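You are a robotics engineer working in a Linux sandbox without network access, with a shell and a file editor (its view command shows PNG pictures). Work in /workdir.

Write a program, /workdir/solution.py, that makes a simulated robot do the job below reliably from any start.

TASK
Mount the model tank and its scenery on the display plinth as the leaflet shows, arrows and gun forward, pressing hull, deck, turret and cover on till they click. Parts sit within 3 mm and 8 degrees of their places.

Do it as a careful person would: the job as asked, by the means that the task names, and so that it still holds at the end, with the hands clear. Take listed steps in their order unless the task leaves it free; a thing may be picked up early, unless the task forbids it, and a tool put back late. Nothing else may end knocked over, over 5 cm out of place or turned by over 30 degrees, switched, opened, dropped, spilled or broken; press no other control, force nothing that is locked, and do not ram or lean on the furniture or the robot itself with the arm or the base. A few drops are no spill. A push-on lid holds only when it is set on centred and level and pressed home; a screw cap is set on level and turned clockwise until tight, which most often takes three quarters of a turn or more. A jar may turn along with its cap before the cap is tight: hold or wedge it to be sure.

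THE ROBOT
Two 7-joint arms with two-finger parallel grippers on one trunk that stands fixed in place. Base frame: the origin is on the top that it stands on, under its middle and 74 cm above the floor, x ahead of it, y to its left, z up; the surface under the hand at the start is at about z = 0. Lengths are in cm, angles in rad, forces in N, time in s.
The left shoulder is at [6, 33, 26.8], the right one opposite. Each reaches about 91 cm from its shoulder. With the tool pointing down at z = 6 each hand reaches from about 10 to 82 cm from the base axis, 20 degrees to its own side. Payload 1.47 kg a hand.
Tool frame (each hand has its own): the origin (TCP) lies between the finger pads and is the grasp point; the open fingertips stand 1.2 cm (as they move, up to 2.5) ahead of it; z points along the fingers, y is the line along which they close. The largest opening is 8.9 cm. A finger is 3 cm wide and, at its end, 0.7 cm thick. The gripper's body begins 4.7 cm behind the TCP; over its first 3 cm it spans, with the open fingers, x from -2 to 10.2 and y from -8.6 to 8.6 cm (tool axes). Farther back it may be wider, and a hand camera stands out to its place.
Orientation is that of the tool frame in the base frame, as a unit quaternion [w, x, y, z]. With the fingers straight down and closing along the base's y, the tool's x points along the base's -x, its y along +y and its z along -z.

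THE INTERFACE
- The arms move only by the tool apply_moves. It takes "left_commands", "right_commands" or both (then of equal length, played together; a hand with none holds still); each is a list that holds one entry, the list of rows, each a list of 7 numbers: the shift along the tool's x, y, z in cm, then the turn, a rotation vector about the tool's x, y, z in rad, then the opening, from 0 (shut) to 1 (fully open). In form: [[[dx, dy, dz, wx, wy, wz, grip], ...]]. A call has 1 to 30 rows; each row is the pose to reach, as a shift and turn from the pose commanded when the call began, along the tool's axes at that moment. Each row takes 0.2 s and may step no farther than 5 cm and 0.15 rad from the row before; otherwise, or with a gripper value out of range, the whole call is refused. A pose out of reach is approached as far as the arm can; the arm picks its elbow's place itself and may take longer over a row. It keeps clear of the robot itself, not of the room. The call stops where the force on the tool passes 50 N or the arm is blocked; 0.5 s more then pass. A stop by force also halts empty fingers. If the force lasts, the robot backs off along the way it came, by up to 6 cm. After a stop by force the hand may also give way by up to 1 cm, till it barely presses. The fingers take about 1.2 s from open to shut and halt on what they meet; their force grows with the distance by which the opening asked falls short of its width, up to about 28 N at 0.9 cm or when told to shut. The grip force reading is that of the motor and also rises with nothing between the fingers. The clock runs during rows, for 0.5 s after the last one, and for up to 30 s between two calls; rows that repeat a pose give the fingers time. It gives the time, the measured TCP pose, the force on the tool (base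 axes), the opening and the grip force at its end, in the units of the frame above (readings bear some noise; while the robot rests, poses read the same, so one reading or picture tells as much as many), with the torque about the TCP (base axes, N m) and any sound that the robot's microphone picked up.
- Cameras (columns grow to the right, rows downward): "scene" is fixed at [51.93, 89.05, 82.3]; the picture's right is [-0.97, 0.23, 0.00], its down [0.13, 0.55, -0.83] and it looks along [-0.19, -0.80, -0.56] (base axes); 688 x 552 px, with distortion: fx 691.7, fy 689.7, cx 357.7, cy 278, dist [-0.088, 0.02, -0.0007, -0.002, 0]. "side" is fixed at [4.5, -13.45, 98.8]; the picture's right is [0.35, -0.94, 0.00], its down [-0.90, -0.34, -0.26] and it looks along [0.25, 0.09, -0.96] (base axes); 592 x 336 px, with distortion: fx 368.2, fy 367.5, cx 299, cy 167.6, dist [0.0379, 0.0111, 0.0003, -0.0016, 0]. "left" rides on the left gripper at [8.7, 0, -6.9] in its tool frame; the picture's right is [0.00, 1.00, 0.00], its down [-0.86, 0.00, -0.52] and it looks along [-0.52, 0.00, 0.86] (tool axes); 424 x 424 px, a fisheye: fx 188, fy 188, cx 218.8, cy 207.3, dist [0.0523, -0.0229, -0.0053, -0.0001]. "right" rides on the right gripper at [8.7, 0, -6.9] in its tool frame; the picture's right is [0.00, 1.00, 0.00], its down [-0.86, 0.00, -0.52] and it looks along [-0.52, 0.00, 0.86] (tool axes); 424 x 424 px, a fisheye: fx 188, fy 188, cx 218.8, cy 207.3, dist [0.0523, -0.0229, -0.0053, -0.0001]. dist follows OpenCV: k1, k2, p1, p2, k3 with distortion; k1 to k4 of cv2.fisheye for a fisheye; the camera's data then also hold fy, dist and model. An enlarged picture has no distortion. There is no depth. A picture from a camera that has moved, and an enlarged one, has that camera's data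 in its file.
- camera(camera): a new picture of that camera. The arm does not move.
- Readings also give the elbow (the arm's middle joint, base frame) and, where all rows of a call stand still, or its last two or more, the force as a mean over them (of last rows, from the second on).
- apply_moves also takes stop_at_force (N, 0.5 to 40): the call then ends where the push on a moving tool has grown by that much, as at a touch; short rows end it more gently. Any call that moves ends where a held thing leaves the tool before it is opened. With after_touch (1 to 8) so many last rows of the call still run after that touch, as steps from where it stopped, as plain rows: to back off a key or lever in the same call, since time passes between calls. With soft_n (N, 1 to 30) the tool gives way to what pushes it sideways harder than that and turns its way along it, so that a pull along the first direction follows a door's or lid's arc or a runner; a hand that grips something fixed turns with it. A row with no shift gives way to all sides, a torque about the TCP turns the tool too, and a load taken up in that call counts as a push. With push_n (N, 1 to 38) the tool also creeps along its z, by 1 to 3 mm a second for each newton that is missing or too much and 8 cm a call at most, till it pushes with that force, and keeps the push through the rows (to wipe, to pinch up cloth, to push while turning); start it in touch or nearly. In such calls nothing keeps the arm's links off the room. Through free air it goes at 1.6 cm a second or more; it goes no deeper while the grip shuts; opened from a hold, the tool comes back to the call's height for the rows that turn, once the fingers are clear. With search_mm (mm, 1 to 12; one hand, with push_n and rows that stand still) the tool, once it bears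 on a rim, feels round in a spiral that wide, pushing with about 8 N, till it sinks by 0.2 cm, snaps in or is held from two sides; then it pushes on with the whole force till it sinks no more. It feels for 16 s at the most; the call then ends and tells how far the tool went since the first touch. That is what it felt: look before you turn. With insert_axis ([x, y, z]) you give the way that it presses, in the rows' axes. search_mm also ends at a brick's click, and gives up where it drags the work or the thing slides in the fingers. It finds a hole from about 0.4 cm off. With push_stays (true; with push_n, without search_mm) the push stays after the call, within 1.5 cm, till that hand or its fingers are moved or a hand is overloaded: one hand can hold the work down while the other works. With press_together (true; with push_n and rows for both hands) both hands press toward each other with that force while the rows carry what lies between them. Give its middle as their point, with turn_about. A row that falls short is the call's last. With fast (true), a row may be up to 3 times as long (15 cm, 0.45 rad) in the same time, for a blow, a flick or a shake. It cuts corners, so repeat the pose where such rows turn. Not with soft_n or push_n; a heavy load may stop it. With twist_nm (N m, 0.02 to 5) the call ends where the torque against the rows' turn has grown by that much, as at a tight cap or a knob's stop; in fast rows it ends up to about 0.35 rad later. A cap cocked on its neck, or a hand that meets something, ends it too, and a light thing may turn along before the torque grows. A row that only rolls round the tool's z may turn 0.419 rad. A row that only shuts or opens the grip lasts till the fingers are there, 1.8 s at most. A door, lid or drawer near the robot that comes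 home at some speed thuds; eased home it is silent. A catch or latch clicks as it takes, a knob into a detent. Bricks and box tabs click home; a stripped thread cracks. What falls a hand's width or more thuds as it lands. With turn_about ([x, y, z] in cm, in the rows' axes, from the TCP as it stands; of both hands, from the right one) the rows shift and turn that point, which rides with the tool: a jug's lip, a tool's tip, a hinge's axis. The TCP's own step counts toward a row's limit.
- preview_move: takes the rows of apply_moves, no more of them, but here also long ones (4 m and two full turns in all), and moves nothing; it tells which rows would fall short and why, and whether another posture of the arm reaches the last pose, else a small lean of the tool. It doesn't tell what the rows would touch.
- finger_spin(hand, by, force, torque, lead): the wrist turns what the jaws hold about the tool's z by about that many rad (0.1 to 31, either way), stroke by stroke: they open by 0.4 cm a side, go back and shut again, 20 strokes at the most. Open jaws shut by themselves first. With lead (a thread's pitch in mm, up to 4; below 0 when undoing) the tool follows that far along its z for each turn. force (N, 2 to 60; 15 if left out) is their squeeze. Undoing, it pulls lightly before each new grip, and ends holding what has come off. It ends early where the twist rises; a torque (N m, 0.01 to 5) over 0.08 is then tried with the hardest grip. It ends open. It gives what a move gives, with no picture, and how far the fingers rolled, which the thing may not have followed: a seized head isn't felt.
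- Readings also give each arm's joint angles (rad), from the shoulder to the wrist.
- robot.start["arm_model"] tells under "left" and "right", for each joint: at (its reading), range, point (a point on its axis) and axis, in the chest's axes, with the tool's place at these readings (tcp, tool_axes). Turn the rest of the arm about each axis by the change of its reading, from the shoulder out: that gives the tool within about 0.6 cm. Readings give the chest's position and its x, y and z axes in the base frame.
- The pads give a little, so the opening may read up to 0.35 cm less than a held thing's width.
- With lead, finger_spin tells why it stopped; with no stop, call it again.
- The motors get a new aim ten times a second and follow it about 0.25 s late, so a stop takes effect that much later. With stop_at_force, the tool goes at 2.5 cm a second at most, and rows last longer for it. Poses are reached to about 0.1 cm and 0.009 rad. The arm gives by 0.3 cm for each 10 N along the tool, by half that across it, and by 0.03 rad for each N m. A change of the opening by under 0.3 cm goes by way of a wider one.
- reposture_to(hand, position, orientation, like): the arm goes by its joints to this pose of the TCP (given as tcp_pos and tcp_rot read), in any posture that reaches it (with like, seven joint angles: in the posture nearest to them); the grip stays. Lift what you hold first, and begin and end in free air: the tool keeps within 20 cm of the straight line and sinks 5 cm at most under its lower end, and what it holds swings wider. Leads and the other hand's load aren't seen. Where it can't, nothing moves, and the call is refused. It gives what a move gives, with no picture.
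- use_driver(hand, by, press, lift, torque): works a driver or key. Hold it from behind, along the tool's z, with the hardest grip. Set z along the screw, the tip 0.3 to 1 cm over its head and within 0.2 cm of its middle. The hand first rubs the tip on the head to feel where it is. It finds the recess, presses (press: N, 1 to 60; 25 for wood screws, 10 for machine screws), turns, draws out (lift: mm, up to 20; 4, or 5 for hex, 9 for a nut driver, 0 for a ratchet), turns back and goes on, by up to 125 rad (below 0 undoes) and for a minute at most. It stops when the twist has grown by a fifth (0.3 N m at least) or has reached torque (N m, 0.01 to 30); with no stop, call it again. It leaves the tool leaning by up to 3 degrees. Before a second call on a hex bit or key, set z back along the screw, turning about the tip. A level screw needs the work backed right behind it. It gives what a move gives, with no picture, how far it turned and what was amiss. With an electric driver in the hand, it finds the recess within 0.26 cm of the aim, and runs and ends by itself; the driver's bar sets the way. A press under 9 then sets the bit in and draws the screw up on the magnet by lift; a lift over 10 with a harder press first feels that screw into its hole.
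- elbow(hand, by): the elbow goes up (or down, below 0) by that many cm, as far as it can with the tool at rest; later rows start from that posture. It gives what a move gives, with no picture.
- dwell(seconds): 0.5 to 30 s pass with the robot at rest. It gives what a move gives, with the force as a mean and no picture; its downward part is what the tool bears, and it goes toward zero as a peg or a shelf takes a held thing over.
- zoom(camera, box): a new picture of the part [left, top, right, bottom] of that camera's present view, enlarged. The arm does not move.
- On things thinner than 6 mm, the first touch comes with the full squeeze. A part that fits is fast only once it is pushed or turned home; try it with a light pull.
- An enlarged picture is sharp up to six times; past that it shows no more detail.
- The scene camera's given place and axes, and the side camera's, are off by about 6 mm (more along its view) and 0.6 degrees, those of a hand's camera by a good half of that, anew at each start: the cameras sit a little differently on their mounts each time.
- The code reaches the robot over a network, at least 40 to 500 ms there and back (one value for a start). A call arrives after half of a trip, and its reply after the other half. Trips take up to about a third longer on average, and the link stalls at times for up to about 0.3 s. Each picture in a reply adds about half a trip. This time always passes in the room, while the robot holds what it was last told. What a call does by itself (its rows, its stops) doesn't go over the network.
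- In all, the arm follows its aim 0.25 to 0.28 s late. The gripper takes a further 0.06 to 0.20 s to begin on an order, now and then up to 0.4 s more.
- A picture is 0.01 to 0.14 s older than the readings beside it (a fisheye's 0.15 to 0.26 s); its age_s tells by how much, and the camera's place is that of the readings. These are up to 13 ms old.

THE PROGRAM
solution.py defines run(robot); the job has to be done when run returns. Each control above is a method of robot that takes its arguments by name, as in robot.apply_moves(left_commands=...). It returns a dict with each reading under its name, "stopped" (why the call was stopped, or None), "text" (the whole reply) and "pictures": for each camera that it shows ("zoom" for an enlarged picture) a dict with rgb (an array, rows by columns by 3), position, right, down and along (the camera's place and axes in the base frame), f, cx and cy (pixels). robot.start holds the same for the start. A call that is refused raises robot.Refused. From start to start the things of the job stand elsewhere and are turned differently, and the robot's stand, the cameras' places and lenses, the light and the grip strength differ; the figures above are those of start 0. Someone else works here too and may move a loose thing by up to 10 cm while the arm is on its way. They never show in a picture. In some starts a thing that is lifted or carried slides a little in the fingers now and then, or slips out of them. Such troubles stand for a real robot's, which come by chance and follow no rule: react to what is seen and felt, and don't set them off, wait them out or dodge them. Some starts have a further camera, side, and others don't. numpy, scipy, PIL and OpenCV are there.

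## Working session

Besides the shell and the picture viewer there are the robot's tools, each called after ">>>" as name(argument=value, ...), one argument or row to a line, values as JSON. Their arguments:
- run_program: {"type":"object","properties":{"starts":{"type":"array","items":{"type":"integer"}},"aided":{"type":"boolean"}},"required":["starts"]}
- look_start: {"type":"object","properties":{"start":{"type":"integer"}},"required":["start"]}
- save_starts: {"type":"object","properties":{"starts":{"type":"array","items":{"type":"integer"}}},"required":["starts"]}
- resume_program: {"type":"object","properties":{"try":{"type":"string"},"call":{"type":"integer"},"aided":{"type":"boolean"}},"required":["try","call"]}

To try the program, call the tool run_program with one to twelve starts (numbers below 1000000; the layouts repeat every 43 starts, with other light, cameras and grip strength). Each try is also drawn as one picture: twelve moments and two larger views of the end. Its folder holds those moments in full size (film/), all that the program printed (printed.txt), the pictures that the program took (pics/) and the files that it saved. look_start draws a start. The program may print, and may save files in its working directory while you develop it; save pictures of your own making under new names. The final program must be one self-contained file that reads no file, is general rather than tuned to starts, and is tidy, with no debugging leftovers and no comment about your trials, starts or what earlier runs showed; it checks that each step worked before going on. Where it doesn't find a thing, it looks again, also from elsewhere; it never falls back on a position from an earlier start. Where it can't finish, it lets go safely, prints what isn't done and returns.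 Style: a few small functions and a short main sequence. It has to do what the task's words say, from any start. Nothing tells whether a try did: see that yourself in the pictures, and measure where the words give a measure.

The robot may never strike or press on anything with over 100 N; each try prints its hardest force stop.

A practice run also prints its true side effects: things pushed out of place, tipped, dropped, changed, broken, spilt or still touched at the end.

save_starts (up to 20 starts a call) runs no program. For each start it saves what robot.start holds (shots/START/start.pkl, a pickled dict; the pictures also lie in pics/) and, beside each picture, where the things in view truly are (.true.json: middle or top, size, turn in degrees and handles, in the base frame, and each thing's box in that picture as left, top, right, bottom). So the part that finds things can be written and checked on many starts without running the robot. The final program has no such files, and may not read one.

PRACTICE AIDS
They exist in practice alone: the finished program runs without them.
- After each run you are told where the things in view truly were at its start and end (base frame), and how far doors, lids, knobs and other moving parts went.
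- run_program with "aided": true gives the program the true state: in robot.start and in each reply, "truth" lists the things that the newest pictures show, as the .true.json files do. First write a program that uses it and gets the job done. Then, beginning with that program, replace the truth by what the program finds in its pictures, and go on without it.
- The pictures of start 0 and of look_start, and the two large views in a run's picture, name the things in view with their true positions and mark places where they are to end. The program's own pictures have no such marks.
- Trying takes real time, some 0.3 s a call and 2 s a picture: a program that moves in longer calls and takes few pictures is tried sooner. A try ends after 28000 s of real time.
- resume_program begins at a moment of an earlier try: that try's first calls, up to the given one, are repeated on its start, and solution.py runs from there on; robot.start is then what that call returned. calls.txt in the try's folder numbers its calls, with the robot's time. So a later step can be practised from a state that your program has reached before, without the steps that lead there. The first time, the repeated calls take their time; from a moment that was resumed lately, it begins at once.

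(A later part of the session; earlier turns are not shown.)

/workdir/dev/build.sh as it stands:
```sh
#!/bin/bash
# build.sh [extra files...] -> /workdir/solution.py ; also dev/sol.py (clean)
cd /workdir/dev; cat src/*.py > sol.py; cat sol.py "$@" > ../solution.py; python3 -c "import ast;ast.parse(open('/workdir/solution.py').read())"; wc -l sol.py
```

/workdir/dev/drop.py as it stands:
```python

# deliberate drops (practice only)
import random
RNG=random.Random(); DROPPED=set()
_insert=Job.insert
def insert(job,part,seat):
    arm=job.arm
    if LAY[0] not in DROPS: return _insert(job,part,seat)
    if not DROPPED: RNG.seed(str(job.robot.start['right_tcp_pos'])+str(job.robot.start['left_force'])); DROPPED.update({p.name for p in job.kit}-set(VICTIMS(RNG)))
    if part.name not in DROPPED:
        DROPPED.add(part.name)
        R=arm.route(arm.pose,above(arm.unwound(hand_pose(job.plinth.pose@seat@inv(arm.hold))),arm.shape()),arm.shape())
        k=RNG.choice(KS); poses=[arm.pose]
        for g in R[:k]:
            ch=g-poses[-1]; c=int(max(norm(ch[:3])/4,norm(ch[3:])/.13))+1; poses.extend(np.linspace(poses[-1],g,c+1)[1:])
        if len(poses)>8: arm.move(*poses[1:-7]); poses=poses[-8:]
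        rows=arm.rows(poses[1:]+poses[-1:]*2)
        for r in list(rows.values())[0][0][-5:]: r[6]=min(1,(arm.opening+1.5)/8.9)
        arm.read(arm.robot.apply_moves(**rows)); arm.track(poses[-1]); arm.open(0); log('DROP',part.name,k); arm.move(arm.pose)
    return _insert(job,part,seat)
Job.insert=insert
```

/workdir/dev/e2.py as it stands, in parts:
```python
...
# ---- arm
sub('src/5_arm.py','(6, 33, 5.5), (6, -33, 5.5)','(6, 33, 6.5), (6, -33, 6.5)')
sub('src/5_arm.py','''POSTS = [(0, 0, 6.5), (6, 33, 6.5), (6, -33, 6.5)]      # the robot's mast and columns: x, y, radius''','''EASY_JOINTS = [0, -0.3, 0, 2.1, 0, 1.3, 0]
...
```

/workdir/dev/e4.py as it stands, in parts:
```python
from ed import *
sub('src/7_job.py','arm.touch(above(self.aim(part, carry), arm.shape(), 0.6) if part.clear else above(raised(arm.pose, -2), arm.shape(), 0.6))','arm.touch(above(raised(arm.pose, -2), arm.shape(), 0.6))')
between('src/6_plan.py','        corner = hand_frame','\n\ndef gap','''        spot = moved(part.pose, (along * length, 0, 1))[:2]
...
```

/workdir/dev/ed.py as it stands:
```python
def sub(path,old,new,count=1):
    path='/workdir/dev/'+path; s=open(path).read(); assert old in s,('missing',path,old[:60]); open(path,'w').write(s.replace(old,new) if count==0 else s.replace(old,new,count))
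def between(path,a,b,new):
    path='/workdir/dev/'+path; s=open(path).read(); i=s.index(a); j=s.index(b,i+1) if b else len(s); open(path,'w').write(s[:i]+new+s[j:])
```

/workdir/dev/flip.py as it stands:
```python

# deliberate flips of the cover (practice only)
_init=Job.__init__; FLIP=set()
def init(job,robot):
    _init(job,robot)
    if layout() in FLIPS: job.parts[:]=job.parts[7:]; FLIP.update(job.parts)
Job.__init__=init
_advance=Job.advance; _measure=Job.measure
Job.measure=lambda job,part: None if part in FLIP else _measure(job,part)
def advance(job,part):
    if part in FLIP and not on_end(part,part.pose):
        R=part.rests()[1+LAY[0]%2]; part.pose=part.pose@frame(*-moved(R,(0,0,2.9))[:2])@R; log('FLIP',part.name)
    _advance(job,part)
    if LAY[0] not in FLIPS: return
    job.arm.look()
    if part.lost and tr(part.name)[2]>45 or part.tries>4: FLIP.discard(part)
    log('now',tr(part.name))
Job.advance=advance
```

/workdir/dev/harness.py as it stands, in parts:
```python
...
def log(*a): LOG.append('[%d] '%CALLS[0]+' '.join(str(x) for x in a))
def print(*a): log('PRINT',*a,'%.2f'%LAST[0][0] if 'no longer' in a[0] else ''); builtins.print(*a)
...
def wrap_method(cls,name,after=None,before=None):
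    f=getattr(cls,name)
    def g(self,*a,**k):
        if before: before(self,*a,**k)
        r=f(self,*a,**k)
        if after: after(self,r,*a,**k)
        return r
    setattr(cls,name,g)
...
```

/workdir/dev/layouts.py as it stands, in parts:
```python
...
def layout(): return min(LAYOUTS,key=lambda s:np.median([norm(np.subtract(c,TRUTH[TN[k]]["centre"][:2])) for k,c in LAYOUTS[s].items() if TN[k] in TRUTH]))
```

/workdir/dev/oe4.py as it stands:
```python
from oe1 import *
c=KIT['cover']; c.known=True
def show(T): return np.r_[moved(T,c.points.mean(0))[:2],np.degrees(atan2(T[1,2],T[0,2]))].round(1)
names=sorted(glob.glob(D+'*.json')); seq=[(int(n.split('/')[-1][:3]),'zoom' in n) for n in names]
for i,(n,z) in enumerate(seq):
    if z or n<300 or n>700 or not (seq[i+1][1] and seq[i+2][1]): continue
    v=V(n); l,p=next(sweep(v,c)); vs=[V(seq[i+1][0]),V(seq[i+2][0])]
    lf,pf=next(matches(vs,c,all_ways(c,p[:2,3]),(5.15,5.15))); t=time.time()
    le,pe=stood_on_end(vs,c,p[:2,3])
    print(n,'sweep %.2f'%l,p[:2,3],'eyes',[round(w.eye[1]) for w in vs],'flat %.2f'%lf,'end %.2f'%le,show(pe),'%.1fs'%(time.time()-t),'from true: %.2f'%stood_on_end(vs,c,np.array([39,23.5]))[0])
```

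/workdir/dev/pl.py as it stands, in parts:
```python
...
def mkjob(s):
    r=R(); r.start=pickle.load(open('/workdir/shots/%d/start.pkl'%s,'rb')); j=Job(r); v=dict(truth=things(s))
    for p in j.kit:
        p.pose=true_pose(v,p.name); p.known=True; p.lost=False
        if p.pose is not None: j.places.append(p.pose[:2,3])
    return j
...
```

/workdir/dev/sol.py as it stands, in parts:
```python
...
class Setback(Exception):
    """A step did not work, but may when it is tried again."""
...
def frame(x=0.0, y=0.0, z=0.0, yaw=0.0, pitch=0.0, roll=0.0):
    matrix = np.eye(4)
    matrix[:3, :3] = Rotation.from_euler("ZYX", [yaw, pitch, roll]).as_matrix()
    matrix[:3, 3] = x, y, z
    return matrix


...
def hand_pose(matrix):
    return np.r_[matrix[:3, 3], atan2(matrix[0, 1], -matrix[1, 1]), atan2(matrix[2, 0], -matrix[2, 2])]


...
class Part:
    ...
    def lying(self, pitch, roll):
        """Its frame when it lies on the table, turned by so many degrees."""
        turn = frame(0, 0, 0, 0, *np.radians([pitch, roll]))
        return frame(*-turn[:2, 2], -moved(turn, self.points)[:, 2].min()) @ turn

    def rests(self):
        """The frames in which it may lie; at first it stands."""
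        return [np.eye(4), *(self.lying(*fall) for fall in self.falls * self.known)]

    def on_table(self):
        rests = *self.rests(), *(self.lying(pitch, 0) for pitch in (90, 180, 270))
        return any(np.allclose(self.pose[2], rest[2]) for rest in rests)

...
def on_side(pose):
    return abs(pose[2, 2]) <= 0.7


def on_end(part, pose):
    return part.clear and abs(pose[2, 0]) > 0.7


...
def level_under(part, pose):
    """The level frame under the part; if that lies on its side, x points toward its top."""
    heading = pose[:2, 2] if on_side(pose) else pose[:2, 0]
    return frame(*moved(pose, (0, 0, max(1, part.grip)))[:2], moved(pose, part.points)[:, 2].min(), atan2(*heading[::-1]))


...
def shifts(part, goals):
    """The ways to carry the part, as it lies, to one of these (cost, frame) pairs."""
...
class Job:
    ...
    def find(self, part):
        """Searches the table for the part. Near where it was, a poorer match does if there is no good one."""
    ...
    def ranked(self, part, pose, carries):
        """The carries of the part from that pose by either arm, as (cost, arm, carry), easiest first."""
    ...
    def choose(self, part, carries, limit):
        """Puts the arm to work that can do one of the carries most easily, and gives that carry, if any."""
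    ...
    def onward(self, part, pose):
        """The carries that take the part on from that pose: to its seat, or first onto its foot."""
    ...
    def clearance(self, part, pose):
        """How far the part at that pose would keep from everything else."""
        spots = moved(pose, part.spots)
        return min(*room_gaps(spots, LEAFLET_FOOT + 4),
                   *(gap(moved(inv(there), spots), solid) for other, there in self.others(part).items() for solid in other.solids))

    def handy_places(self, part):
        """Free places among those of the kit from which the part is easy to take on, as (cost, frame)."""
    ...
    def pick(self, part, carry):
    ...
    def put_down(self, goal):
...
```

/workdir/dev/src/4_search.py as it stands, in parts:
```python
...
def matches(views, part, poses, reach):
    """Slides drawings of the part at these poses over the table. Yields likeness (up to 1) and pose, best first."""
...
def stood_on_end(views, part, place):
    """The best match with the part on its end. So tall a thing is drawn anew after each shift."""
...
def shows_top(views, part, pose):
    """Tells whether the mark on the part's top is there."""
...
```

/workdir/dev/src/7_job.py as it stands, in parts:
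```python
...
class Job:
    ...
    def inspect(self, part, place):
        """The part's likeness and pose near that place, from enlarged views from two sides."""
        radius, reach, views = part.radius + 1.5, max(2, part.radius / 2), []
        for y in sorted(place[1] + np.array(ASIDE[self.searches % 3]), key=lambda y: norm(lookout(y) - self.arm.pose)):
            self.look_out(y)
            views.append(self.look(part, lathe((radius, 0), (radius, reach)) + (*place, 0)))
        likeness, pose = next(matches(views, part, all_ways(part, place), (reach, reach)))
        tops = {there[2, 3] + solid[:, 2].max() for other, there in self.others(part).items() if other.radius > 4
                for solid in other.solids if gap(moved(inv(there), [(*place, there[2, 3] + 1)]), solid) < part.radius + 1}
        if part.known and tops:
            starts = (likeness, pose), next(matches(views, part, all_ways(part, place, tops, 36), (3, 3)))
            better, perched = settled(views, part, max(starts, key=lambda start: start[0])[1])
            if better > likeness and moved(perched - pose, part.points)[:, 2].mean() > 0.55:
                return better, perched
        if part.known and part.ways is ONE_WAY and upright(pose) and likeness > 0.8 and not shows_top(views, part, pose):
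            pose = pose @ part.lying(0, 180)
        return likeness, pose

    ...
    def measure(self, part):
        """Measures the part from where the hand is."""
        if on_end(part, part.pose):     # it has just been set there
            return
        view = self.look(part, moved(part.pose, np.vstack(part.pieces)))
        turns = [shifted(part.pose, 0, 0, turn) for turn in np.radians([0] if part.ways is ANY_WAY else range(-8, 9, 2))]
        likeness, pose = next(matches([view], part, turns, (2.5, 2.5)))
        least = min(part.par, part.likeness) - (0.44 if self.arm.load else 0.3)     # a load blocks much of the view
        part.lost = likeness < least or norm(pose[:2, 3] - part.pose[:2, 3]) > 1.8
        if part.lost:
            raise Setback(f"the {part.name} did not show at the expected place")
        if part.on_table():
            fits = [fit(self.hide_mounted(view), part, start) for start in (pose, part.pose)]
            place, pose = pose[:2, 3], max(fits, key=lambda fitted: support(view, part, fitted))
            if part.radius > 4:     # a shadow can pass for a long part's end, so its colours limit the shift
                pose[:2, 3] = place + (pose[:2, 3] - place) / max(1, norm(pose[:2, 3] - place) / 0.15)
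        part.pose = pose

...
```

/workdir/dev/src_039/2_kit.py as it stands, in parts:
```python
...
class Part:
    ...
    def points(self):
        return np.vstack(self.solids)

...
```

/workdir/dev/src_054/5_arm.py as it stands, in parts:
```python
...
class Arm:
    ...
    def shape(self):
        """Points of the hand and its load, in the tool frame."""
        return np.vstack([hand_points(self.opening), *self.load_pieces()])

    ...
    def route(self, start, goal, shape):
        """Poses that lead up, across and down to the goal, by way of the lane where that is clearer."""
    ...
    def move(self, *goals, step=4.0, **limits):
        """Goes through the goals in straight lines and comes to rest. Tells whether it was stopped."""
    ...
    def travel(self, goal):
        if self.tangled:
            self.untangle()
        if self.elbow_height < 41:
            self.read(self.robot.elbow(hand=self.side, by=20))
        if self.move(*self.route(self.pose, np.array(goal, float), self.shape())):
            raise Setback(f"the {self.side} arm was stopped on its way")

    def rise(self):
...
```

```bash
cd /workdir/dev; cat > /tmp/e.py <<'E'
from ed import *
between('src/4_search.py','def stood_on_end(','def shows_top(','''def stood_on_end(views, part, place):
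    """The best match with the part on its end. So tall a thing is drawn anew after each shift."""
    middle, finds = frame(*part.points.mean(0)), [(0, frame(*place) @ part.lying(90, 0))]
    for reach, step in (9, 15), (6, 15), (4, 15), (2, 15), (1, 2), (0.5, 2), (0.3, 1):
        turns = [finds[-1][1] @ middle @ frame(roll=turn) @ inv(middle) for turn in np.radians(np.arange(-12, 12) * step)]
        finds.append(next(matches(views, part, turns, (reach, reach))))
    return max(finds, key=lambda find: find[0])


''')
E
PYTHONPATH=. python3 /tmp/e.py; ./build.sh; python3 oe4.py
```

```text
1288 sol.py
301 sweep 0.83 [35.576 24.717] eyes [30, 30] flat 0.85 end 0.57 [34.2 26.6 24. ] 2.3s from true: 0.57
380 sweep 0.74 [39.891 19.327] eyes [30, 10] flat 0.53 end 0.74 [ 37.3  25.5 135. ] 2.4s from true: 0.74
391 sweep 0.66 [41.859 26.267] eyes [18, 30] flat 0.57 end 0.86 [ 37.2  25.4 135. ] 2.3s from true: 0.86
399 sweep 0.65 [ 47.293 -16.511] eyes [-24, 0] flat 0.35 end 0.40 [  50.2  -26.8 -141. ] 2.4s from true: 0.00
410 sweep 0.82 [ 43.25 -65.8 ] eyes [-49, -25] flat 0.43 end 0.50 [ 32.6 -58.6   5. ] 2.5s from true: 0.00
442 sweep 0.72 [43.293 33.687] eyes [30, 30] flat 0.48 end 0.81 [ 36.4  24.2 139. ] 2.3s from true: 0.81
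458 sweep 0.49 [ 45.543 -42.291] eyes [-12, 3] flat 0.05 end 0.30 [ 38.8 -27.5  15. ] 2.2s from true: 0.34
469 sweep 0.77 [ 43.75 -40.74] eyes [-43, -27] flat 0.30 end 0.44 [ 47.9 -37.9  60. ] 2.2s from true: 0.00
479 sweep 0.61 [ 27.   -73.07] eyes [21, 30] flat 0.00 end 0.00 [ 28.9 -73.1   0. ] 2.1s from true: 0.84
501 sweep 0.76 [40.641 17.707] eyes [27, 30] flat 0.61 end 0.85 [ 36.4  24.3 139. ] 2.1s from true: 0.84
524 sweep 0.66 [43.109 26.137] eyes [18, 30] flat 0.56 end 0.86 [ 36.4  24.3 138. ] 2.3s from true: 0.86
535 sweep 0.77 [39.293 17.773] eyes [30, 10] flat 0.54 end 0.76 [ 36.7  24.5 135. ] 2.1s from true: 0.76
547 sweep 0.64 [ 47.293 -16.321] eyes [-24, 0] flat 0.36 end 0.25 [  42.2  -20.6 -135. ] 2.2s from true: 0.00
558 sweep 0.82 [ 43.25 -65.66] eyes [-49, -25] flat 0.42 end 0.31 [  62.   -58.3 -103. ] 2.2s from true: 0.00
589 sweep 0.70 [40.25  27.236] eyes [26, 30] flat 0.53 end 0.81 [ 35.6  21.7 120. ] 2.1s from true: 0.82
606 sweep 0.46 [ 41.5  -41.51] eyes [-28, -43] flat 0.37 end 0.43 [ 46.1 -39.5  90. ] 2.2s from true: 0.00
620 sweep 0.77 [ 50.   -40.61] eyes [-42, -27] flat 0.38 end 0.47 [ 46.2 -39.   90. ] 2.1s from true: 0.00
631 sweep 0.64 [ 27.   -72.97] eyes [18, 30] flat 0.00 end 0.00 [ 28.9 -73.    0. ] 2.1s from true: 0.88
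654 sweep 0.73 [38.957 13.451] eyes [30, 22] flat 0.55 end 0.86 [ 35.9  21.9 120. ] 2.1s from true: 0.85
669 sweep 0.43 [36.359 19.217] eyes [28, 30] flat 0.67 end 0.83 [ 36.   21.7 120. ] 2.2s from true: 0.85
692 sweep 0.78 [45.25  24.694] eyes [17, 30] flat 0.56 end 0.87 [ 36.1  21.8 120. ] 2.0s from true: 0.87
```

```bash
cd /workdir/dev; cat > /tmp/e.py <<'E'
from ed import *
sub('src/7_job.py','''        tops = {there[2, 3]''','''        if part.known and part.clear:
            better, standing = stood_on_end(views, part, place)
            if better > max(likeness, part.par):
                return better, standing
        tops = {there[2, 3]''')
sub('src/7_job.py','''        if on_end(part, part.pose):     # it has just been set there
''','''        if on_end(part, part.pose):     # too near the camera
''')
sub('src/5_arm.py','''        if self.move(*self.route(self.pose, np.array(goal, float), self.shape())):
            raise Setback(f"the {self.side} arm was stopped on its way")
''','''        way = self.route(self.pose, np.array(goal, float), self.shape())
        descent = [way.pop()] if way[-2][2] > way[-1][2] + 5 else []
        if self.move(*way) or descent and self.move(*descent, step=1, stop_at_force=8):
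            raise Setback(f"the {self.side} arm was stopped on its way")
''')
E
PYTHONPATH=. python3 /tmp/e.py; ./build.sh; cat pl.py | head -60; cat lg.py
```

```text
1294 sol.py
# offline planner check on all layouts with true poses
from off import *
import json
from multiprocessing import Pool
class R:
    Refused=KeyError
def things(s):
    T={}
    for f in glob.glob('/workdir/shots/%d/pics/*.true.json'%s):
        J=json.load(open(f)); J=J if isinstance(J,list) else J.get('things',J)
        for t in J: T[t['name']]=t
    return T
def mkjob(s):
    r=R(); r.start=pickle.load(open('/workdir/shots/%d/start.pkl'%s,'rb')); j=Job(r); v=dict(truth=things(s))
    for p in j.kit:
        p.pose=true_pose(v,p.name); p.known=True; p.lost=False
        if p.pose is not None: j.places.append(p.pose[:2,3])
    return j
def one(s):
    j=mkjob(s); out=[]
    if j.plinth.pose is None: return s,'no plinth'
    for p in j.parts:
        if p.pose is None: out.append('?'); continue
        c,a,k=j.ranked(p,p.pose,j.onward(p,p.pose))[0]; t='%s%.1f'%(a.side[0],c)
        if c>7:
            c2,a2,k2=j.ranked(p,p.pose,shifts(p,j.handy_places(p)))[0]
            t='[%s %s %s: %s%.1f'%(p.name,brief(p.pose)[[0,1,3]].round(),t,a2.side[0],c2)
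            if min(c,c2)>7.5:
                for c3,a3,k3 in j.ranked(p,p.pose,drags(p,j.open_places(p)))[:1]: t+=' drag %s%.1f %s %s'%(a3.side[0],c3,hand_pose(p.pose@k3.grip).round(1),(k3.goal-p.pose)[:2,3].round(1))
            t+=']'
        out.append(t); j.seats[p]=inv(j.plinth.pose)@k.goal
    return s,brief(j.plinth.pose)[[0,1,3]].round(),' '.join(out)
if __name__=='__main__':
    for r in Pool().map(one,[int(a) for a in sys.argv[1:]] or range(43)): print(*r)
import sys,glob,re
# compact log view: lg.py run [starts] ; env V=1 for more
import os
pat=os.environ.get('P','PRINT|CRASH|Error|GAVE|HEARD|stopped|SHORT|END|LOW|put_down|WARN')
for st in (sys.argv[2:] or ['*']):
  for f in sorted(glob.glob('/workdir/runs/%03d_start%s/log.txt'%(int(sys.argv[1]),st)),key=lambda f:int(f.split('start')[1].split('/')[0])):
    L=open(f).read().split('\n'); cur=None; n={}
    for l in L:
        if '=====' in l: cur=l.split('===== ')[1].split(' t ')[0][-5:]
        if ' wiggle ' in l: n[cur]=n.get(cur,0)+1
    print('##',f.split('/')[-2],'wiggles',' '.join('%s:%d'%x for x in n.items()))
    seen={}
    for l in L:
        key=re.sub(r'[-\d\s.,]','',l)[:22]; seen[key]=seen.get(key,0)+1
        if re.search(pat,l) and seen[key]<=int(os.environ.get('N',2)): print('  ',re.sub(' +',' ',l)[:int(os.environ.get('W',170))])
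```

```bash
cd /workdir/dev; nproc; cat > ps.py <<'E'
# planner: small parts lying at random near neighbours
from pl import *
import time
def one(s):
    rng=np.random.default_rng(s); j=mkjob(s); out=[]
    if any(p.pose is None for p in j.kit): return []
    for n in range(4):
        p=j.parts[n]; keep=p.pose
        while True:
            p.pose=frame(*(j.plinth.pose[:2,3]+rng.uniform(-18,18,2)),0,rng.uniform(0,7))@p.rests()[1]
            cl=j.clearance(p,p.pose)
            if 0<cl<3 and 14<p.pose[0,3]<44: break
        t=time.time()
        d=j.ranked(p,p.pose,j.onward(p,p.pose))[0][0]
        S=j.ranked(p,p.pose,shifts(p,j.handy_places(p)))
        lie=inv(level_under(p,p.pose))@p.pose
        old=[c for c,a,k in S if abs(sin(hand_pose(lie@k.grip)[3]))<.5 and abs((lie@k.grip)[0,3])<.01]
        out.append((s,p.name,round(cl,1),round(d,1),round(old[0],1),round(S[0][0],1),hand_pose(lie@S[0][2].grip).round(1).tolist(),round(time.time()-t,1)))
        p.pose=keep
    return out
if __name__=='__main__':
    R=[r for rs in Pool().map(one,range(43)) for r in rs]
    print(len(R),'direct',sum(r[3]<9 for r in R),'old',sum(min(r[3:5])<9 for r in R),'new',sum(min(r[3],r[5])<9 for r in R),'new<11',sum(min(r[3],r[5])<11 for r in R),'new<13',sum(min(r[3],r[5])<13 for r in R))
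    for r in [r for r in R if min(r[3:5])>=9][:45]: print(*r)
E
OMP_NUM_THREADS=1 python3 ps.py
```

```text
2
172 direct 17 old 127 new 161 new<11 163 new<13 165
0 wall 0.7 28.1 12.5 8.2 [0.1, -0.0, 2.9, -1.6, -0.2] 0.9
1 name plate 0.1 25.4 11.6 11.6 [-0.0, 0.0, 2.9, 0.0, -0.5] 0.8
1 drums 2.2 12.6 12.3 5.4 [-0.2, 0.0, 2.6, 1.6, 0.0] 0.9
2 name plate 0.2 36.1 24.6 4.6 [-0.1, 0.0, 2.6, 1.6, -0.0] 0.9
3 wall 0.2 201.3 15.1 13.5 [0.1, -0.0, 3.0, 1.6, -0.5] 0.8
3 name plate 1.5 89.0 9.3 9.0 [-0.1, 0.0, 3.0, -1.6, -0.5] 0.9
6 drums 0.9 32.7 9.6 3.7 [-0.2, 0.0, 2.6, 1.6, -0.0] 0.9
8 wall 0.3 16.6 17.8 17.8 [-0.0, -0.0, 2.8, 3.1, 0.2] 0.8
8 name plate 0.3 110.9 24.3 21.8 [-0.1, 0.0, 2.9, -1.6, 0.2] 0.7
8 drums 2.0 59.2 13.4 13.4 [0.0, -0.0, 2.6, 3.1, -0.0] 0.9
9 name plate 0.6 72.4 14.7 5.8 [-0.1, -0.8, 2.6, 1.6, 0.0] 0.8
10 name plate 1.2 15.4 12.7 3.6 [-0.8, 0.0, 2.4, 0.0, 0.0] 0.8
12 wall 0.2 16.2 14.9 7.7 [-0.8, -0.0, 2.5, 0.0, 0.0] 0.8
13 wall 1.3 16.9 14.4 5.2 [0.1, -0.8, 2.6, -1.6, 0.0] 0.7
15 wall 1.6 35.6 12.8 4.2 [0.1, -0.0, 2.6, 1.6, 0.0] 0.7
17 drums 0.2 102.8 23.2 21.8 [-0.2, 0.0, 3.0, -1.6, -0.5] 0.9
18 name plate 2.2 49.2 12.1 3.3 [-0.1, 0.0, 2.6, -1.6, 0.0] 0.8
19 wall 2.0 98.8 13.0 3.1 [0.1, -0.0, 2.6, -1.6, -0.0] 0.8
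19 drums 0.2 131.3 11.9 6.4 [-0.2, 0.0, 3.0, 1.6, -0.4] 0.8
20 wall 1.5 16.2 13.6 4.1 [0.1, -0.0, 2.6, 1.6, 0.0] 0.8
21 name plate 0.4 107.5 14.1 4.2 [-0.1, 0.0, 2.9, 1.6, -0.2] 0.9
22 wall 0.6 12.5 12.7 3.4 [0.1, -0.0, 2.6, 1.6, 0.0] 0.8
24 drums 1.3 14.8 10.2 6.4 [-0.2, 0.0, 2.6, -1.6, 0.0] 0.9
25 wall 2.6 43.8 9.6 5.1 [0.1, -0.0, 3.0, 1.6, -0.4] 0.8
25 name plate 1.5 16.5 13.4 3.1 [-0.1, 0.0, 2.6, 1.6, -0.0] 0.9
26 tree 0.0 23.1 9.0 5.1 [1.0, 0.8, 2.5, 1.6, 0.0] 0.9
27 wall 2.5 94.9 12.5 2.7 [0.1, -0.0, 2.6, 1.6, -0.0] 0.8
28 wall 0.3 41.9 13.4 2.7 [0.1, -0.0, 2.6, 1.6, 0.0] 0.8
28 drums 0.9 34.7 14.2 7.7 [0.8, -0.0, 2.6, 3.1, 0.0] 0.8
30 wall 0.5 38.1 14.6 5.7 [0.1, -0.0, 3.0, -1.6, -0.4] 0.9
30 drums 1.1 15.3 10.4 10.4 [0.0, -0.0, 3.0, 3.1, -0.4] 0.9
32 drums 0.9 17.0 9.6 4.6 [-0.2, 0.0, 2.9, 1.6, 0.2] 0.8
33 name plate 0.8 51.6 23.8 2.9 [-0.1, 0.0, 2.6, 1.6, 0.0] 0.8
35 wall 0.7 43.0 25.0 5.9 [0.1, -0.0, 3.0, 1.6, -0.4] 0.8
36 tree 0.5 31.9 11.4 2.5 [1.0, -0.0, 2.5, 1.6, 0.0] 0.8
38 wall 2.4 28.1 13.7 3.5 [0.1, -0.0, 2.6, -1.6, -0.0] 0.9
39 wall 0.6 23.6 12.1 4.2 [0.1, -0.0, 2.6, -1.6, -0.0] 0.8
39 tree 0.1 35.3 9.5 5.4 [1.0, -0.8, 2.5, -1.6, 0.0] 0.9
40 name plate 0.2 122.5 12.8 4.2 [-0.1, 0.0, 2.6, -1.6, 0.0] 0.9
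40 drums 0.8 32.7 13.9 13.9 [0.0, -0.0, 2.6, 3.1, -0.0] 0.8
41 wall 0.9 27.2 13.5 5.3 [0.1, -0.8, 2.6, 1.6, 0.0] 0.8
41 name plate 1.3 16.4 12.7 12.7 [-0.0, -0.0, 2.4, 3.1, -0.0] 0.8
41 tree 0.1 39.7 13.9 13.9 [-0.0, -0.0, 2.6, 3.1, -0.0] 0.8
42 wall 0.1 26.2 12.6 3.5 [0.8, 0.0, 2.5, -0.0, -0.0] 0.8
42 name plate 0.8 54.0 13.8 2.8 [-0.1, 0.0, 2.6, 1.6, 0.0] 0.9
```

```bash
cd /workdir/dev; cat > mode.py <<'E'

LAY=[None]
def setup(j,r,*a):
    LAY[0]=layout()
    if LAY[0] in DROPS: j.parts[:]=j.parts[:4]
wrap_method(Job,'__init__',setup)
FLIPS=(22,1,2,9); DROPS=(3,4,5,6); KS=[2,3,4]
VICTIMS=lambda r:['wall','name plate','drums','tree']
E
cat > cross.py <<'E'

# forced crosswise / on-end shifts (practice only)
CROSSED=set(); _adv2=Job.advance
def advance2(job,part):
    if on_side(part.pose) and part.on_table() and part not in CROSSED and (not part.clear or on_end(part,part.pose)):
        CROSSED.add(part); lie=inv(level_under(part,part.pose))@part.pose
        cs=[c for c in shifts(part,job.handy_places(part)) if part.clear or abs(sin(hand_pose(lie@c.grip)[3]))>.5 and (LAY[0]%2 or abs((lie@c.grip)[1,3])>.7)]
        carry=job.choose(part,cs,14)
        if carry:
            log('CROSS',part.name,round(carry.width,2)); job.pick(part,carry); job.put_down(carry.goal); part.lost=True; log('CROSSED',part.name); return
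    _adv2(job,part)
Job.advance=advance2
E
./build.sh harness.py layouts.py mode.py flip.py drop.py cross.py
```

```text
1294 sol.py
```

>>> run_program(
  starts=[22,1,2,9,3,4,5,6],
  aided=true,
)

```text
start 22: the program ran to its end; ended at 882 s after 361 calls; force stops 0; side effects: none; picture: runs/057_start22/film.png
truly, at the start (base frame, cm): display plinth middle [27.4, -3.2, 1.2], turned -86.0 degrees; miniature brick wall middle [44.0, -7.1, 1.2], turned 146.0 degrees; name plate middle [19.6, -7.1, 1.0], turned 21.0 degrees; miniature fir tree middle [48.2, 17.4, 2.1], turned 171.0 degrees; miniature oil drums middle [42.3, -22.5, 0.9], turned 78.0 degrees; tracked lower hull middle [18.3, -26.1, 0.9], turned 76.0 degrees; model deck middle [30.1, -31.2, 0.5], turned 54.0 degrees; model turret middle [47.2, -32.2, 0.7], turned 119.0 degrees; clear display cover middle [29.8, 23.0, 2.9], turned 116.0 degrees; display case leaflet middle [64.6, -7.4, 13.3], turned -91.0 degrees; toy tank carton middle [67.0, 29.1, 15.0], turned -92.0 degrees; toy tank carton middle [67.0, 29.5, 5.0], turned -89.0 degrees
truly, at the end (base frame, cm): display plinth middle [27.4, -3.1, 1.2], turned -86.0 degrees; miniature brick wall middle [44.0, -7.1, 1.2], turned 146.0 degrees; name plate middle [19.6, -7.1, 1.0], turned 21.0 degrees; miniature fir tree middle [48.2, 17.4, 2.1], turned 171.0 degrees; miniature oil drums middle [42.3, -22.5, 0.9], turned 78.0 degrees; tracked lower hull middle [18.3, -26.1, 0.9], turned 76.0 degrees; model deck middle [30.1, -31.2, 0.5], turned 54.0 degrees; model turret middle [47.2, -32.2, 0.7], turned 119.0 degrees; clear display cover middle [27.4, -3.1, 3.9], turned -86.0 degrees; toy tank carton middle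 [67.0, 29.1, 15.0], turned -92.0 degrees; commander figure middle [45.0, 46.0, 1.7], turned -90.0 degrees
solution.py:1340: UserWarning: Gimbal lock detected. Setting third angle to zero since it is not possible to uniquely determine all angles.
  if after: after(self,r,*a,**k)
Setback: the fingers met something on their way down to the cover.
All parts are mounted.

start 1: the program ran to its end; ended at 736 s after 303 calls; force stops 0; side effects: none; picture: runs/057_start1/film.png
truly, at the start (base frame, cm): display plinth middle [15.2, -11.3, 1.2], turned 155.0 degrees; miniature brick wall middle [42.4, -27.4, 1.2], turned -60.0 degrees; name plate middle [46.4, -36.4, 1.0], turned -130.0 degrees; miniature fir tree middle [29.2, -8.9, 2.1], turned 65.0 degrees; miniature oil drums middle [30.8, -1.8, 0.9], turned 91.0 degrees; tracked lower hull middle [24.6, -32.4, 0.9], turned 32.0 degrees; model deck middle [37.1, -25.6, 0.5], turned 87.0 degrees; model turret middle [42.8, -13.0, 0.7], turned -113.0 degrees; clear display cover middle [29.2, 21.3, 2.9], turned 143.0 degrees; display case leaflet middle [62.4, -10.9, 13.3], turned -92.0 degrees; toy tank carton middle [67.0, 29.1, 15.0], turned -92.0 degrees
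truly, at the end (base frame, cm): display plinth middle [15.4, -11.3, 1.2], turned 155.0 degrees; miniature brick wall middle [42.4, -27.4, 1.2], turned -60.0 degrees; name plate middle [46.4, -36.4, 1.0], turned -130.0 degrees; miniature fir tree middle [29.2, -8.9, 2.1], turned 65.0 degrees; miniature oil drums middle [30.8, -1.8, 0.9], turned 91.0 degrees; tracked lower hull middle [24.6, -32.4, 0.9], turned 32.0 degrees; model deck middle [37.1, -25.6, 0.5], turned 87.0 degrees; model turret middle [42.8, -13.0, 0.7], turned -113.0 degrees; clear display cover middle [15.4, -11.3, 3.9], turned -25.0 degrees; toy tank carton middle [67.0, 29.1, 15.0], turned -92.0 degrees
solution.py:1340: UserWarning: Gimbal lock detected. Setting third angle to zero since it is not possible to uniquely determine all angles.
  if after: after(self,r,*a,**k)
Setback: the cover slipped out of the fingers.
Setback: the cover slipped out of the fingers.
Setback: the cover slipped out of the fingers.
Setback: the cover slipped out of the fingers.
All parts are mounted.

start 2: the program ran to its end; ended at 749 s after 273 calls; force stops 0; side effects: none; picture: runs/057_start2/film.png
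truly, at the start (base frame, cm): display plinth middle [19.4, -0.6, 1.2], turned -179.0 degrees; miniature brick wall middle [10.5, -21.1, 1.2], turned 31.0 degrees; name plate middle [42.6, -13.5, 1.0], turned 53.0 degrees; miniature fir tree middle [50.0, -14.1, 2.1], turned 50.0 degrees; miniature oil drums middle [37.1, -14.3, 0.9], turned -108.0 degrees; tracked lower hull middle [22.8, -22.6, 0.9], turned 94.0 degrees; model deck middle [37.5, -22.7, 0.5], turned -86.0 degrees; model turret middle [28.6, -11.7, 0.7], turned -30.0 degrees; clear display cover middle [30.8, 21.2, 2.9], turned -67.0 degrees; toy tank carton middle [67.0, 29.1, 15.0], turned -92.0 degrees; display case leaflet middle [64.7, -13.3, 13.3], turned -90.0 degrees; toy tank carton middle [67.0, 29.5, 5.0], turned -89.0 degrees
truly, at the end (base frame, cm): display plinth middle [19.5, -0.6, 1.2], turned -180.0 degrees; miniature brick wall middle [10.5, -21.1, 1.2], turned 31.0 degrees; name plate middle [42.6, -13.5, 1.0], turned 53.0 degrees; miniature fir tree middle [50.0, -14.1, 2.1], turned 50.0 degrees; miniature oil drums middle [37.1, -14.3, 0.9], turned -108.0 degrees; tracked lower hull middle [22.8, -22.6, 0.9], turned 94.0 degrees; model deck middle [37.5, -22.7, 0.5], turned -86.0 degrees; model turret middle [28.6, -11.7, 0.7], turned -30.0 degrees; clear display cover middle [19.5, -0.6, 3.9], turned 0.0 degrees; toy tank carton middle [67.0, 29.1, 15.0], turned -92.0 degrees; commander figure middle [45.0, 46.0, 1.7], turned -90.0 degrees
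solution.py:1340: UserWarning: Gimbal lock detected. Setting third angle to zero since it is not possible to uniquely determine all angles.
  if after: after(self,r,*a,**k)
All parts are mounted.

start 9: the program ran to its end; ended at 611 s after 265 calls; force stops 0; side effects: none; picture: runs/057_start9/film.png
truly, at the start (base frame, cm): display plinth middle [17.6, -6.8, 1.2], turned -2.0 degrees; miniature brick wall middle [35.1, 1.1, 1.2], turned 36.0 degrees; name plate middle [23.3, -16.9, 1.0], turned -103.0 degrees; miniature fir tree middle [27.2, 3.1, 2.1], turned 71.0 degrees; miniature oil drums middle [29.7, -13.8, 0.9], turned -156.0 degrees; tracked lower hull middle [28.5, -27.2, 0.9], turned -77.0 degrees; model deck middle [45.6, -7.4, 0.5], turned 166.0 degrees; model turret middle [44.7, -26.4, 0.7], turned 84.0 degrees; clear display cover middle [28.9, 12.4, 2.9], turned 167.0 degrees; display case leaflet middle [64.2, -8.3, 13.3], turned -92.0 degrees; toy tank carton middle [67.0, 29.1, 15.0], turned -92.0 degrees; toy tank carton middle [67.0, 29.5, 5.0], turned -89.0 degrees
truly, at the end (base frame, cm): display plinth middle [17.8, -6.8, 1.2], turned -2.0 degrees; miniature brick wall middle [35.1, 1.1, 1.2], turned 36.0 degrees; name plate middle [23.3, -16.9, 1.0], turned -103.0 degrees; miniature fir tree middle [27.2, 3.1, 2.1], turned 71.0 degrees; miniature oil drums middle [29.7, -13.8, 0.9], turned -156.0 degrees; tracked lower hull middle [28.5, -27.2, 0.9], turned -77.0 degrees; model deck middle [45.6, -7.4, 0.5], turned 166.0 degrees; model turret middle [44.7, -26.4, 0.7], turned 84.0 degrees; clear display cover middle [17.8, -6.8, 3.9], turned 178.0 degrees; toy tank carton middle [67.0, 29.1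, 15.0], turned -92.0 degrees; commander figure middle [45.0, 46.0, 1.7], turned -90.0 degrees
solution.py:1340: UserWarning: Gimbal lock detected. Setting third angle to zero since it is not possible to uniquely determine all angles.
  if after: after(self,r,*a,**k)
Setback: the cover slipped out of the fingers.
All parts are mounted.

start 3: the program ran to its end; ended at 709 s after 332 calls; force stops 0; side effects: none; picture: runs/057_start3/film.png
truly, at the start (base frame, cm): display plinth middle [18.0, -11.3, 1.2], turned 54.0 degrees; miniature brick wall middle [40.2, -36.6, 1.2], turned 9.0 degrees; name plate middle [35.9, 14.4, 1.0], turned 114.0 degrees; miniature fir tree middle [34.3, -3.7, 2.1], turned 149.0 degrees; miniature oil drums middle [36.3, -30.4, 0.9], turned 63.0 degrees; tracked lower hull middle [20.2, -29.2, 0.9], turned -102.0 degrees; model deck middle [32.9, -13.5, 0.5], turned 120.0 degrees; model turret middle [44.3, -18.9, 0.7], turned 92.0 degrees; clear display cover middle [19.4, 18.0, 2.9], turned 86.0 degrees; display case leaflet middle [58.3, -7.1, 13.3], turned -92.0 degrees; toy tank carton middle [62.0, 29.1, 15.0], turned -92.0 degrees; toy tank carton middle [62.0, 29.5, 5.0], turned -89.0 degrees
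truly, at the end (base frame, cm): display plinth middle [18.3, -10.8, 1.2], turned 54.0 degrees; miniature brick wall middle [13.0, -15.3, 2.5], turned 54.0 degrees; name plate middle [15.7, -17.4, 2.3], turned 54.0 degrees; miniature fir tree middle [22.1, -3.5, 3.4], turned -24.0 degrees; miniature oil drums middle [24.1, -5.1, 2.2], turned 54.0 degrees; tracked lower hull middle [20.2, -29.2, 0.9], turned -102.0 degrees; model deck middle [32.9, -13.5, 0.5], turned 120.0 degrees; model turret middle [44.3, -18.9, 0.7], turned 92.0 degrees; clear display cover middle [19.4, 18.0, 2.9], turned 86.0 degrees; toy tank carton middle [62.0, 29.1, 15.0], turned -92.0 degrees; toy tank leaflet middle [58.9, 65.5, 13.3], turned -90.0 degrees; commander figure middle [40.0, 46.0, 1.7], turned -90.0 degrees
Setback: the wall slipped out of the fingers.
Setback: the name plate slipped out of the fingers.
Setback: the drums slipped out of the fingers.
Setback: the tree slipped out of the fingers.
All parts are mounted.

start 4: the program ran to its end; ended at 1009 s after 465 calls; force stops 0; side effects: none; picture: runs/057_start4/film.png
truly, at the start (base frame, cm): display plinth middle [28.6, -8.7, 1.2], turned -86.0 degrees; miniature brick wall middle [25.2, 6.1, 1.2], turned -27.0 degrees; name plate middle [38.8, -9.0, 1.0], turned -17.0 degrees; miniature fir tree middle [20.9, -13.0, 2.1], turned 27.0 degrees; miniature oil drums middle [37.9, 1.6, 0.9], turned 146.0 degrees; tracked lower hull middle [19.3, -23.6, 0.9], turned 176.0 degrees; model deck middle [32.6, -26.7, 0.5], turned 171.0 degrees; model turret middle [46.2, -12.5, 0.7], turned 91.0 degrees; clear display cover middle [43.1, 19.9, 2.9], turned 5.0 degrees; toy tank carton middle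 [67.0, 29.1, 15.0], turned -92.0 degrees; display case leaflet middle [64.4, -6.5, 13.3], turned -90.0 degrees; toy tank carton middle [67.0, 29.5, 5.0], turned -89.0 degrees; commander figure middle [45.0, 46.0, 1.7], turned -90.0 degrees; turret roof middle [36.6, 45.1, 0.8], turned -84.0 degrees; toy turret middle [27.0, 45.1, 1.0], turned -95.0 degrees
truly, at the end (base frame, cm): display plinth middle [28.8, -8.4, 1.2], turned -85.0 degrees; miniature brick wall middle [29.9, -1.2, 2.5], turned 95.0 degrees; name plate middle [26.5, -1.7, 2.3], turned 95.0 degrees; miniature fir tree middle [30.8, -16.4, 3.4], turned 11.0 degrees; miniature oil drums middle [28.2, -16.5, 2.2], turned -85.0 degrees; tracked lower hull middle [19.3, -23.6, 0.9], turned 176.0 degrees; model deck middle [32.6, -26.7, 0.5], turned 171.0 degrees; model turret middle [46.2, -12.5, 0.7], turned 91.0 degrees; clear display cover middle [43.1, 19.9, 2.9], turned 5.0 degrees; toy tank carton middle [67.0, 29.1, 15.0], turned -92.0 degrees; commander figure middle [45.0, 46.0, 1.7], turned -90.0 degrees
Setback: the wall slipped out of the fingers.
Setback: the wall slipped out of the fingers.
Setback: the name plate slipped out of the fingers.
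Setback: the drums slipped out of the fingers.
Setback: the drums slipped out of the fingers.
Setback: the tree slipped out of the fingers.
All parts are mounted.

start 5: the program ran to its end; ended at 1141 s after 525 calls; force stops 0; side effects: none; picture: runs/057_start5/film.png
truly, at the start (base frame, cm): display plinth middle [30.7, -9.5, 1.2], turned 40.0 degrees; miniature brick wall middle [39.8, 3.3, 1.2], turned 38.0 degrees; name plate middle [27.6, -28.7, 1.0], turned 94.0 degrees; miniature fir tree middle [46.4, -20.8, 2.1], turned 124.0 degrees; miniature oil drums middle [48.3, 9.1, 0.9], turned 47.0 degrees; tracked lower hull middle [20.5, -25.5, 0.9], turned -75.0 degrees; model deck middle [36.5, -27.7, 0.5], turned -76.0 degrees; model turret middle [47.0, -32.3, 0.7], turned -109.0 degrees; clear display cover middle [27.1, 22.0, 2.9], turned 40.0 degrees; toy tank carton middle [67.0, 29.1, 15.0], turned -92.0 degrees; display case leaflet middle [64.0, -12.9, 13.3], turned -92.0 degrees; toy tank carton middle [67.0, 29.5, 5.0], turned -89.0 degrees; commander figure middle [45.0, 46.0, 1.7], turned -90.0 degrees; turret roof middle [36.5, 45.1, 0.8], turned -84.0 degrees
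truly, at the end (base frame, cm): display plinth middle [30.6, -9.6, 1.2], turned 40.0 degrees; miniature brick wall middle [24.0, -12.9, 2.5], turned -140.0 degrees; name plate middle [26.5, -15.4, 2.3], turned -140.0 degrees; miniature fir tree middle [35.9, -3.4, 3.4], turned 167.0 degrees; miniature oil drums middle [37.5, -5.4, 2.2], turned 40.0 degrees; tracked lower hull middle [20.5, -25.5, 0.9], turned -75.0 degrees; model deck middle [36.5, -27.7, 0.5], turned -76.0 degrees; model turret middle [47.0, -32.3, 0.7], turned -109.0 degrees; clear display cover middle [27.1, 22.0, 2.9], turned 40.0 degrees; toy tank carton middle [67.0, 29.1, 15.0], turned -92.0 degrees; commander figure middle [45.0, 46.0, 1.7], turned -90.0 degrees
Setback: the wall slipped out of the fingers.
Setback: the name plate did not turn up in any view.
Setback: the name plate slipped out of the fingers.
Setback: the drums slipped out of the fingers.
Setback: the tree slipped out of the fingers.
All parts are mounted.

start 6: the program ran to its end; ended at 694 s after 341 calls; force stops 0; side effects: none; picture: runs/057_start6/film.png
truly, at the start (base frame, cm): display plinth middle [21.7, -1.9, 1.2], turned 173.0 degrees; miniature brick wall middle [31.1, 6.9, 1.2], turned 12.0 degrees; name plate middle [34.7, -5.8, 1.0], turned -84.0 degrees; miniature fir tree middle [37.1, 10.4, 2.1], turned 75.0 degrees; miniature oil drums middle [45.1, -36.5, 0.9], turned 86.0 degrees; tracked lower hull middle [37.7, -15.6, 0.9], turned 173.0 degrees; model deck middle [37.2, -31.9, 0.5], turned -99.0 degrees; model turret middle [6.6, -13.6, 0.7], turned -20.0 degrees; clear display cover middle [31.0, 19.8, 2.9], turned -174.0 degrees; display case leaflet middle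 [63.2, -9.6, 13.3], turned -90.0 degrees; toy tank carton middle [67.0, 29.1, 15.0], turned -92.0 degrees; toy tank carton middle [67.0, 29.5, 5.0], turned -89.0 degrees
truly, at the end (base frame, cm): display plinth middle [21.9, -2.0, 1.2], turned 173.0 degrees; miniature brick wall middle [28.9, -4.5, 2.5], turned 172.0 degrees; name plate middle [29.0, -1.0, 2.3], turned 173.0 degrees; miniature fir tree middle [13.8, -2.2, 3.4], turned 96.0 degrees; miniature oil drums middle [14.2, 0.4, 2.2], turned -7.0 degrees; tracked lower hull middle [37.7, -15.6, 0.9], turned 173.0 degrees; model deck middle [37.2, -31.9, 0.5], turned -99.0 degrees; model turret middle [6.6, -13.6, 0.7], turned -20.0 degrees; clear display cover middle [31.0, 19.8, 2.9], turned -174.0 degrees; toy tank carton middle [67.0, 29.1, 15.0], turned -92.0 degrees; commander figure middle [45.0, 46.0, 1.7], turned -90.0 degrees
Setback: the wall slipped out of the fingers.
Setback: the name plate slipped out of the fingers.
Setback: the drums slipped out of the fingers.
Setback: the tree slipped out of the fingers.
All parts are mounted.
```

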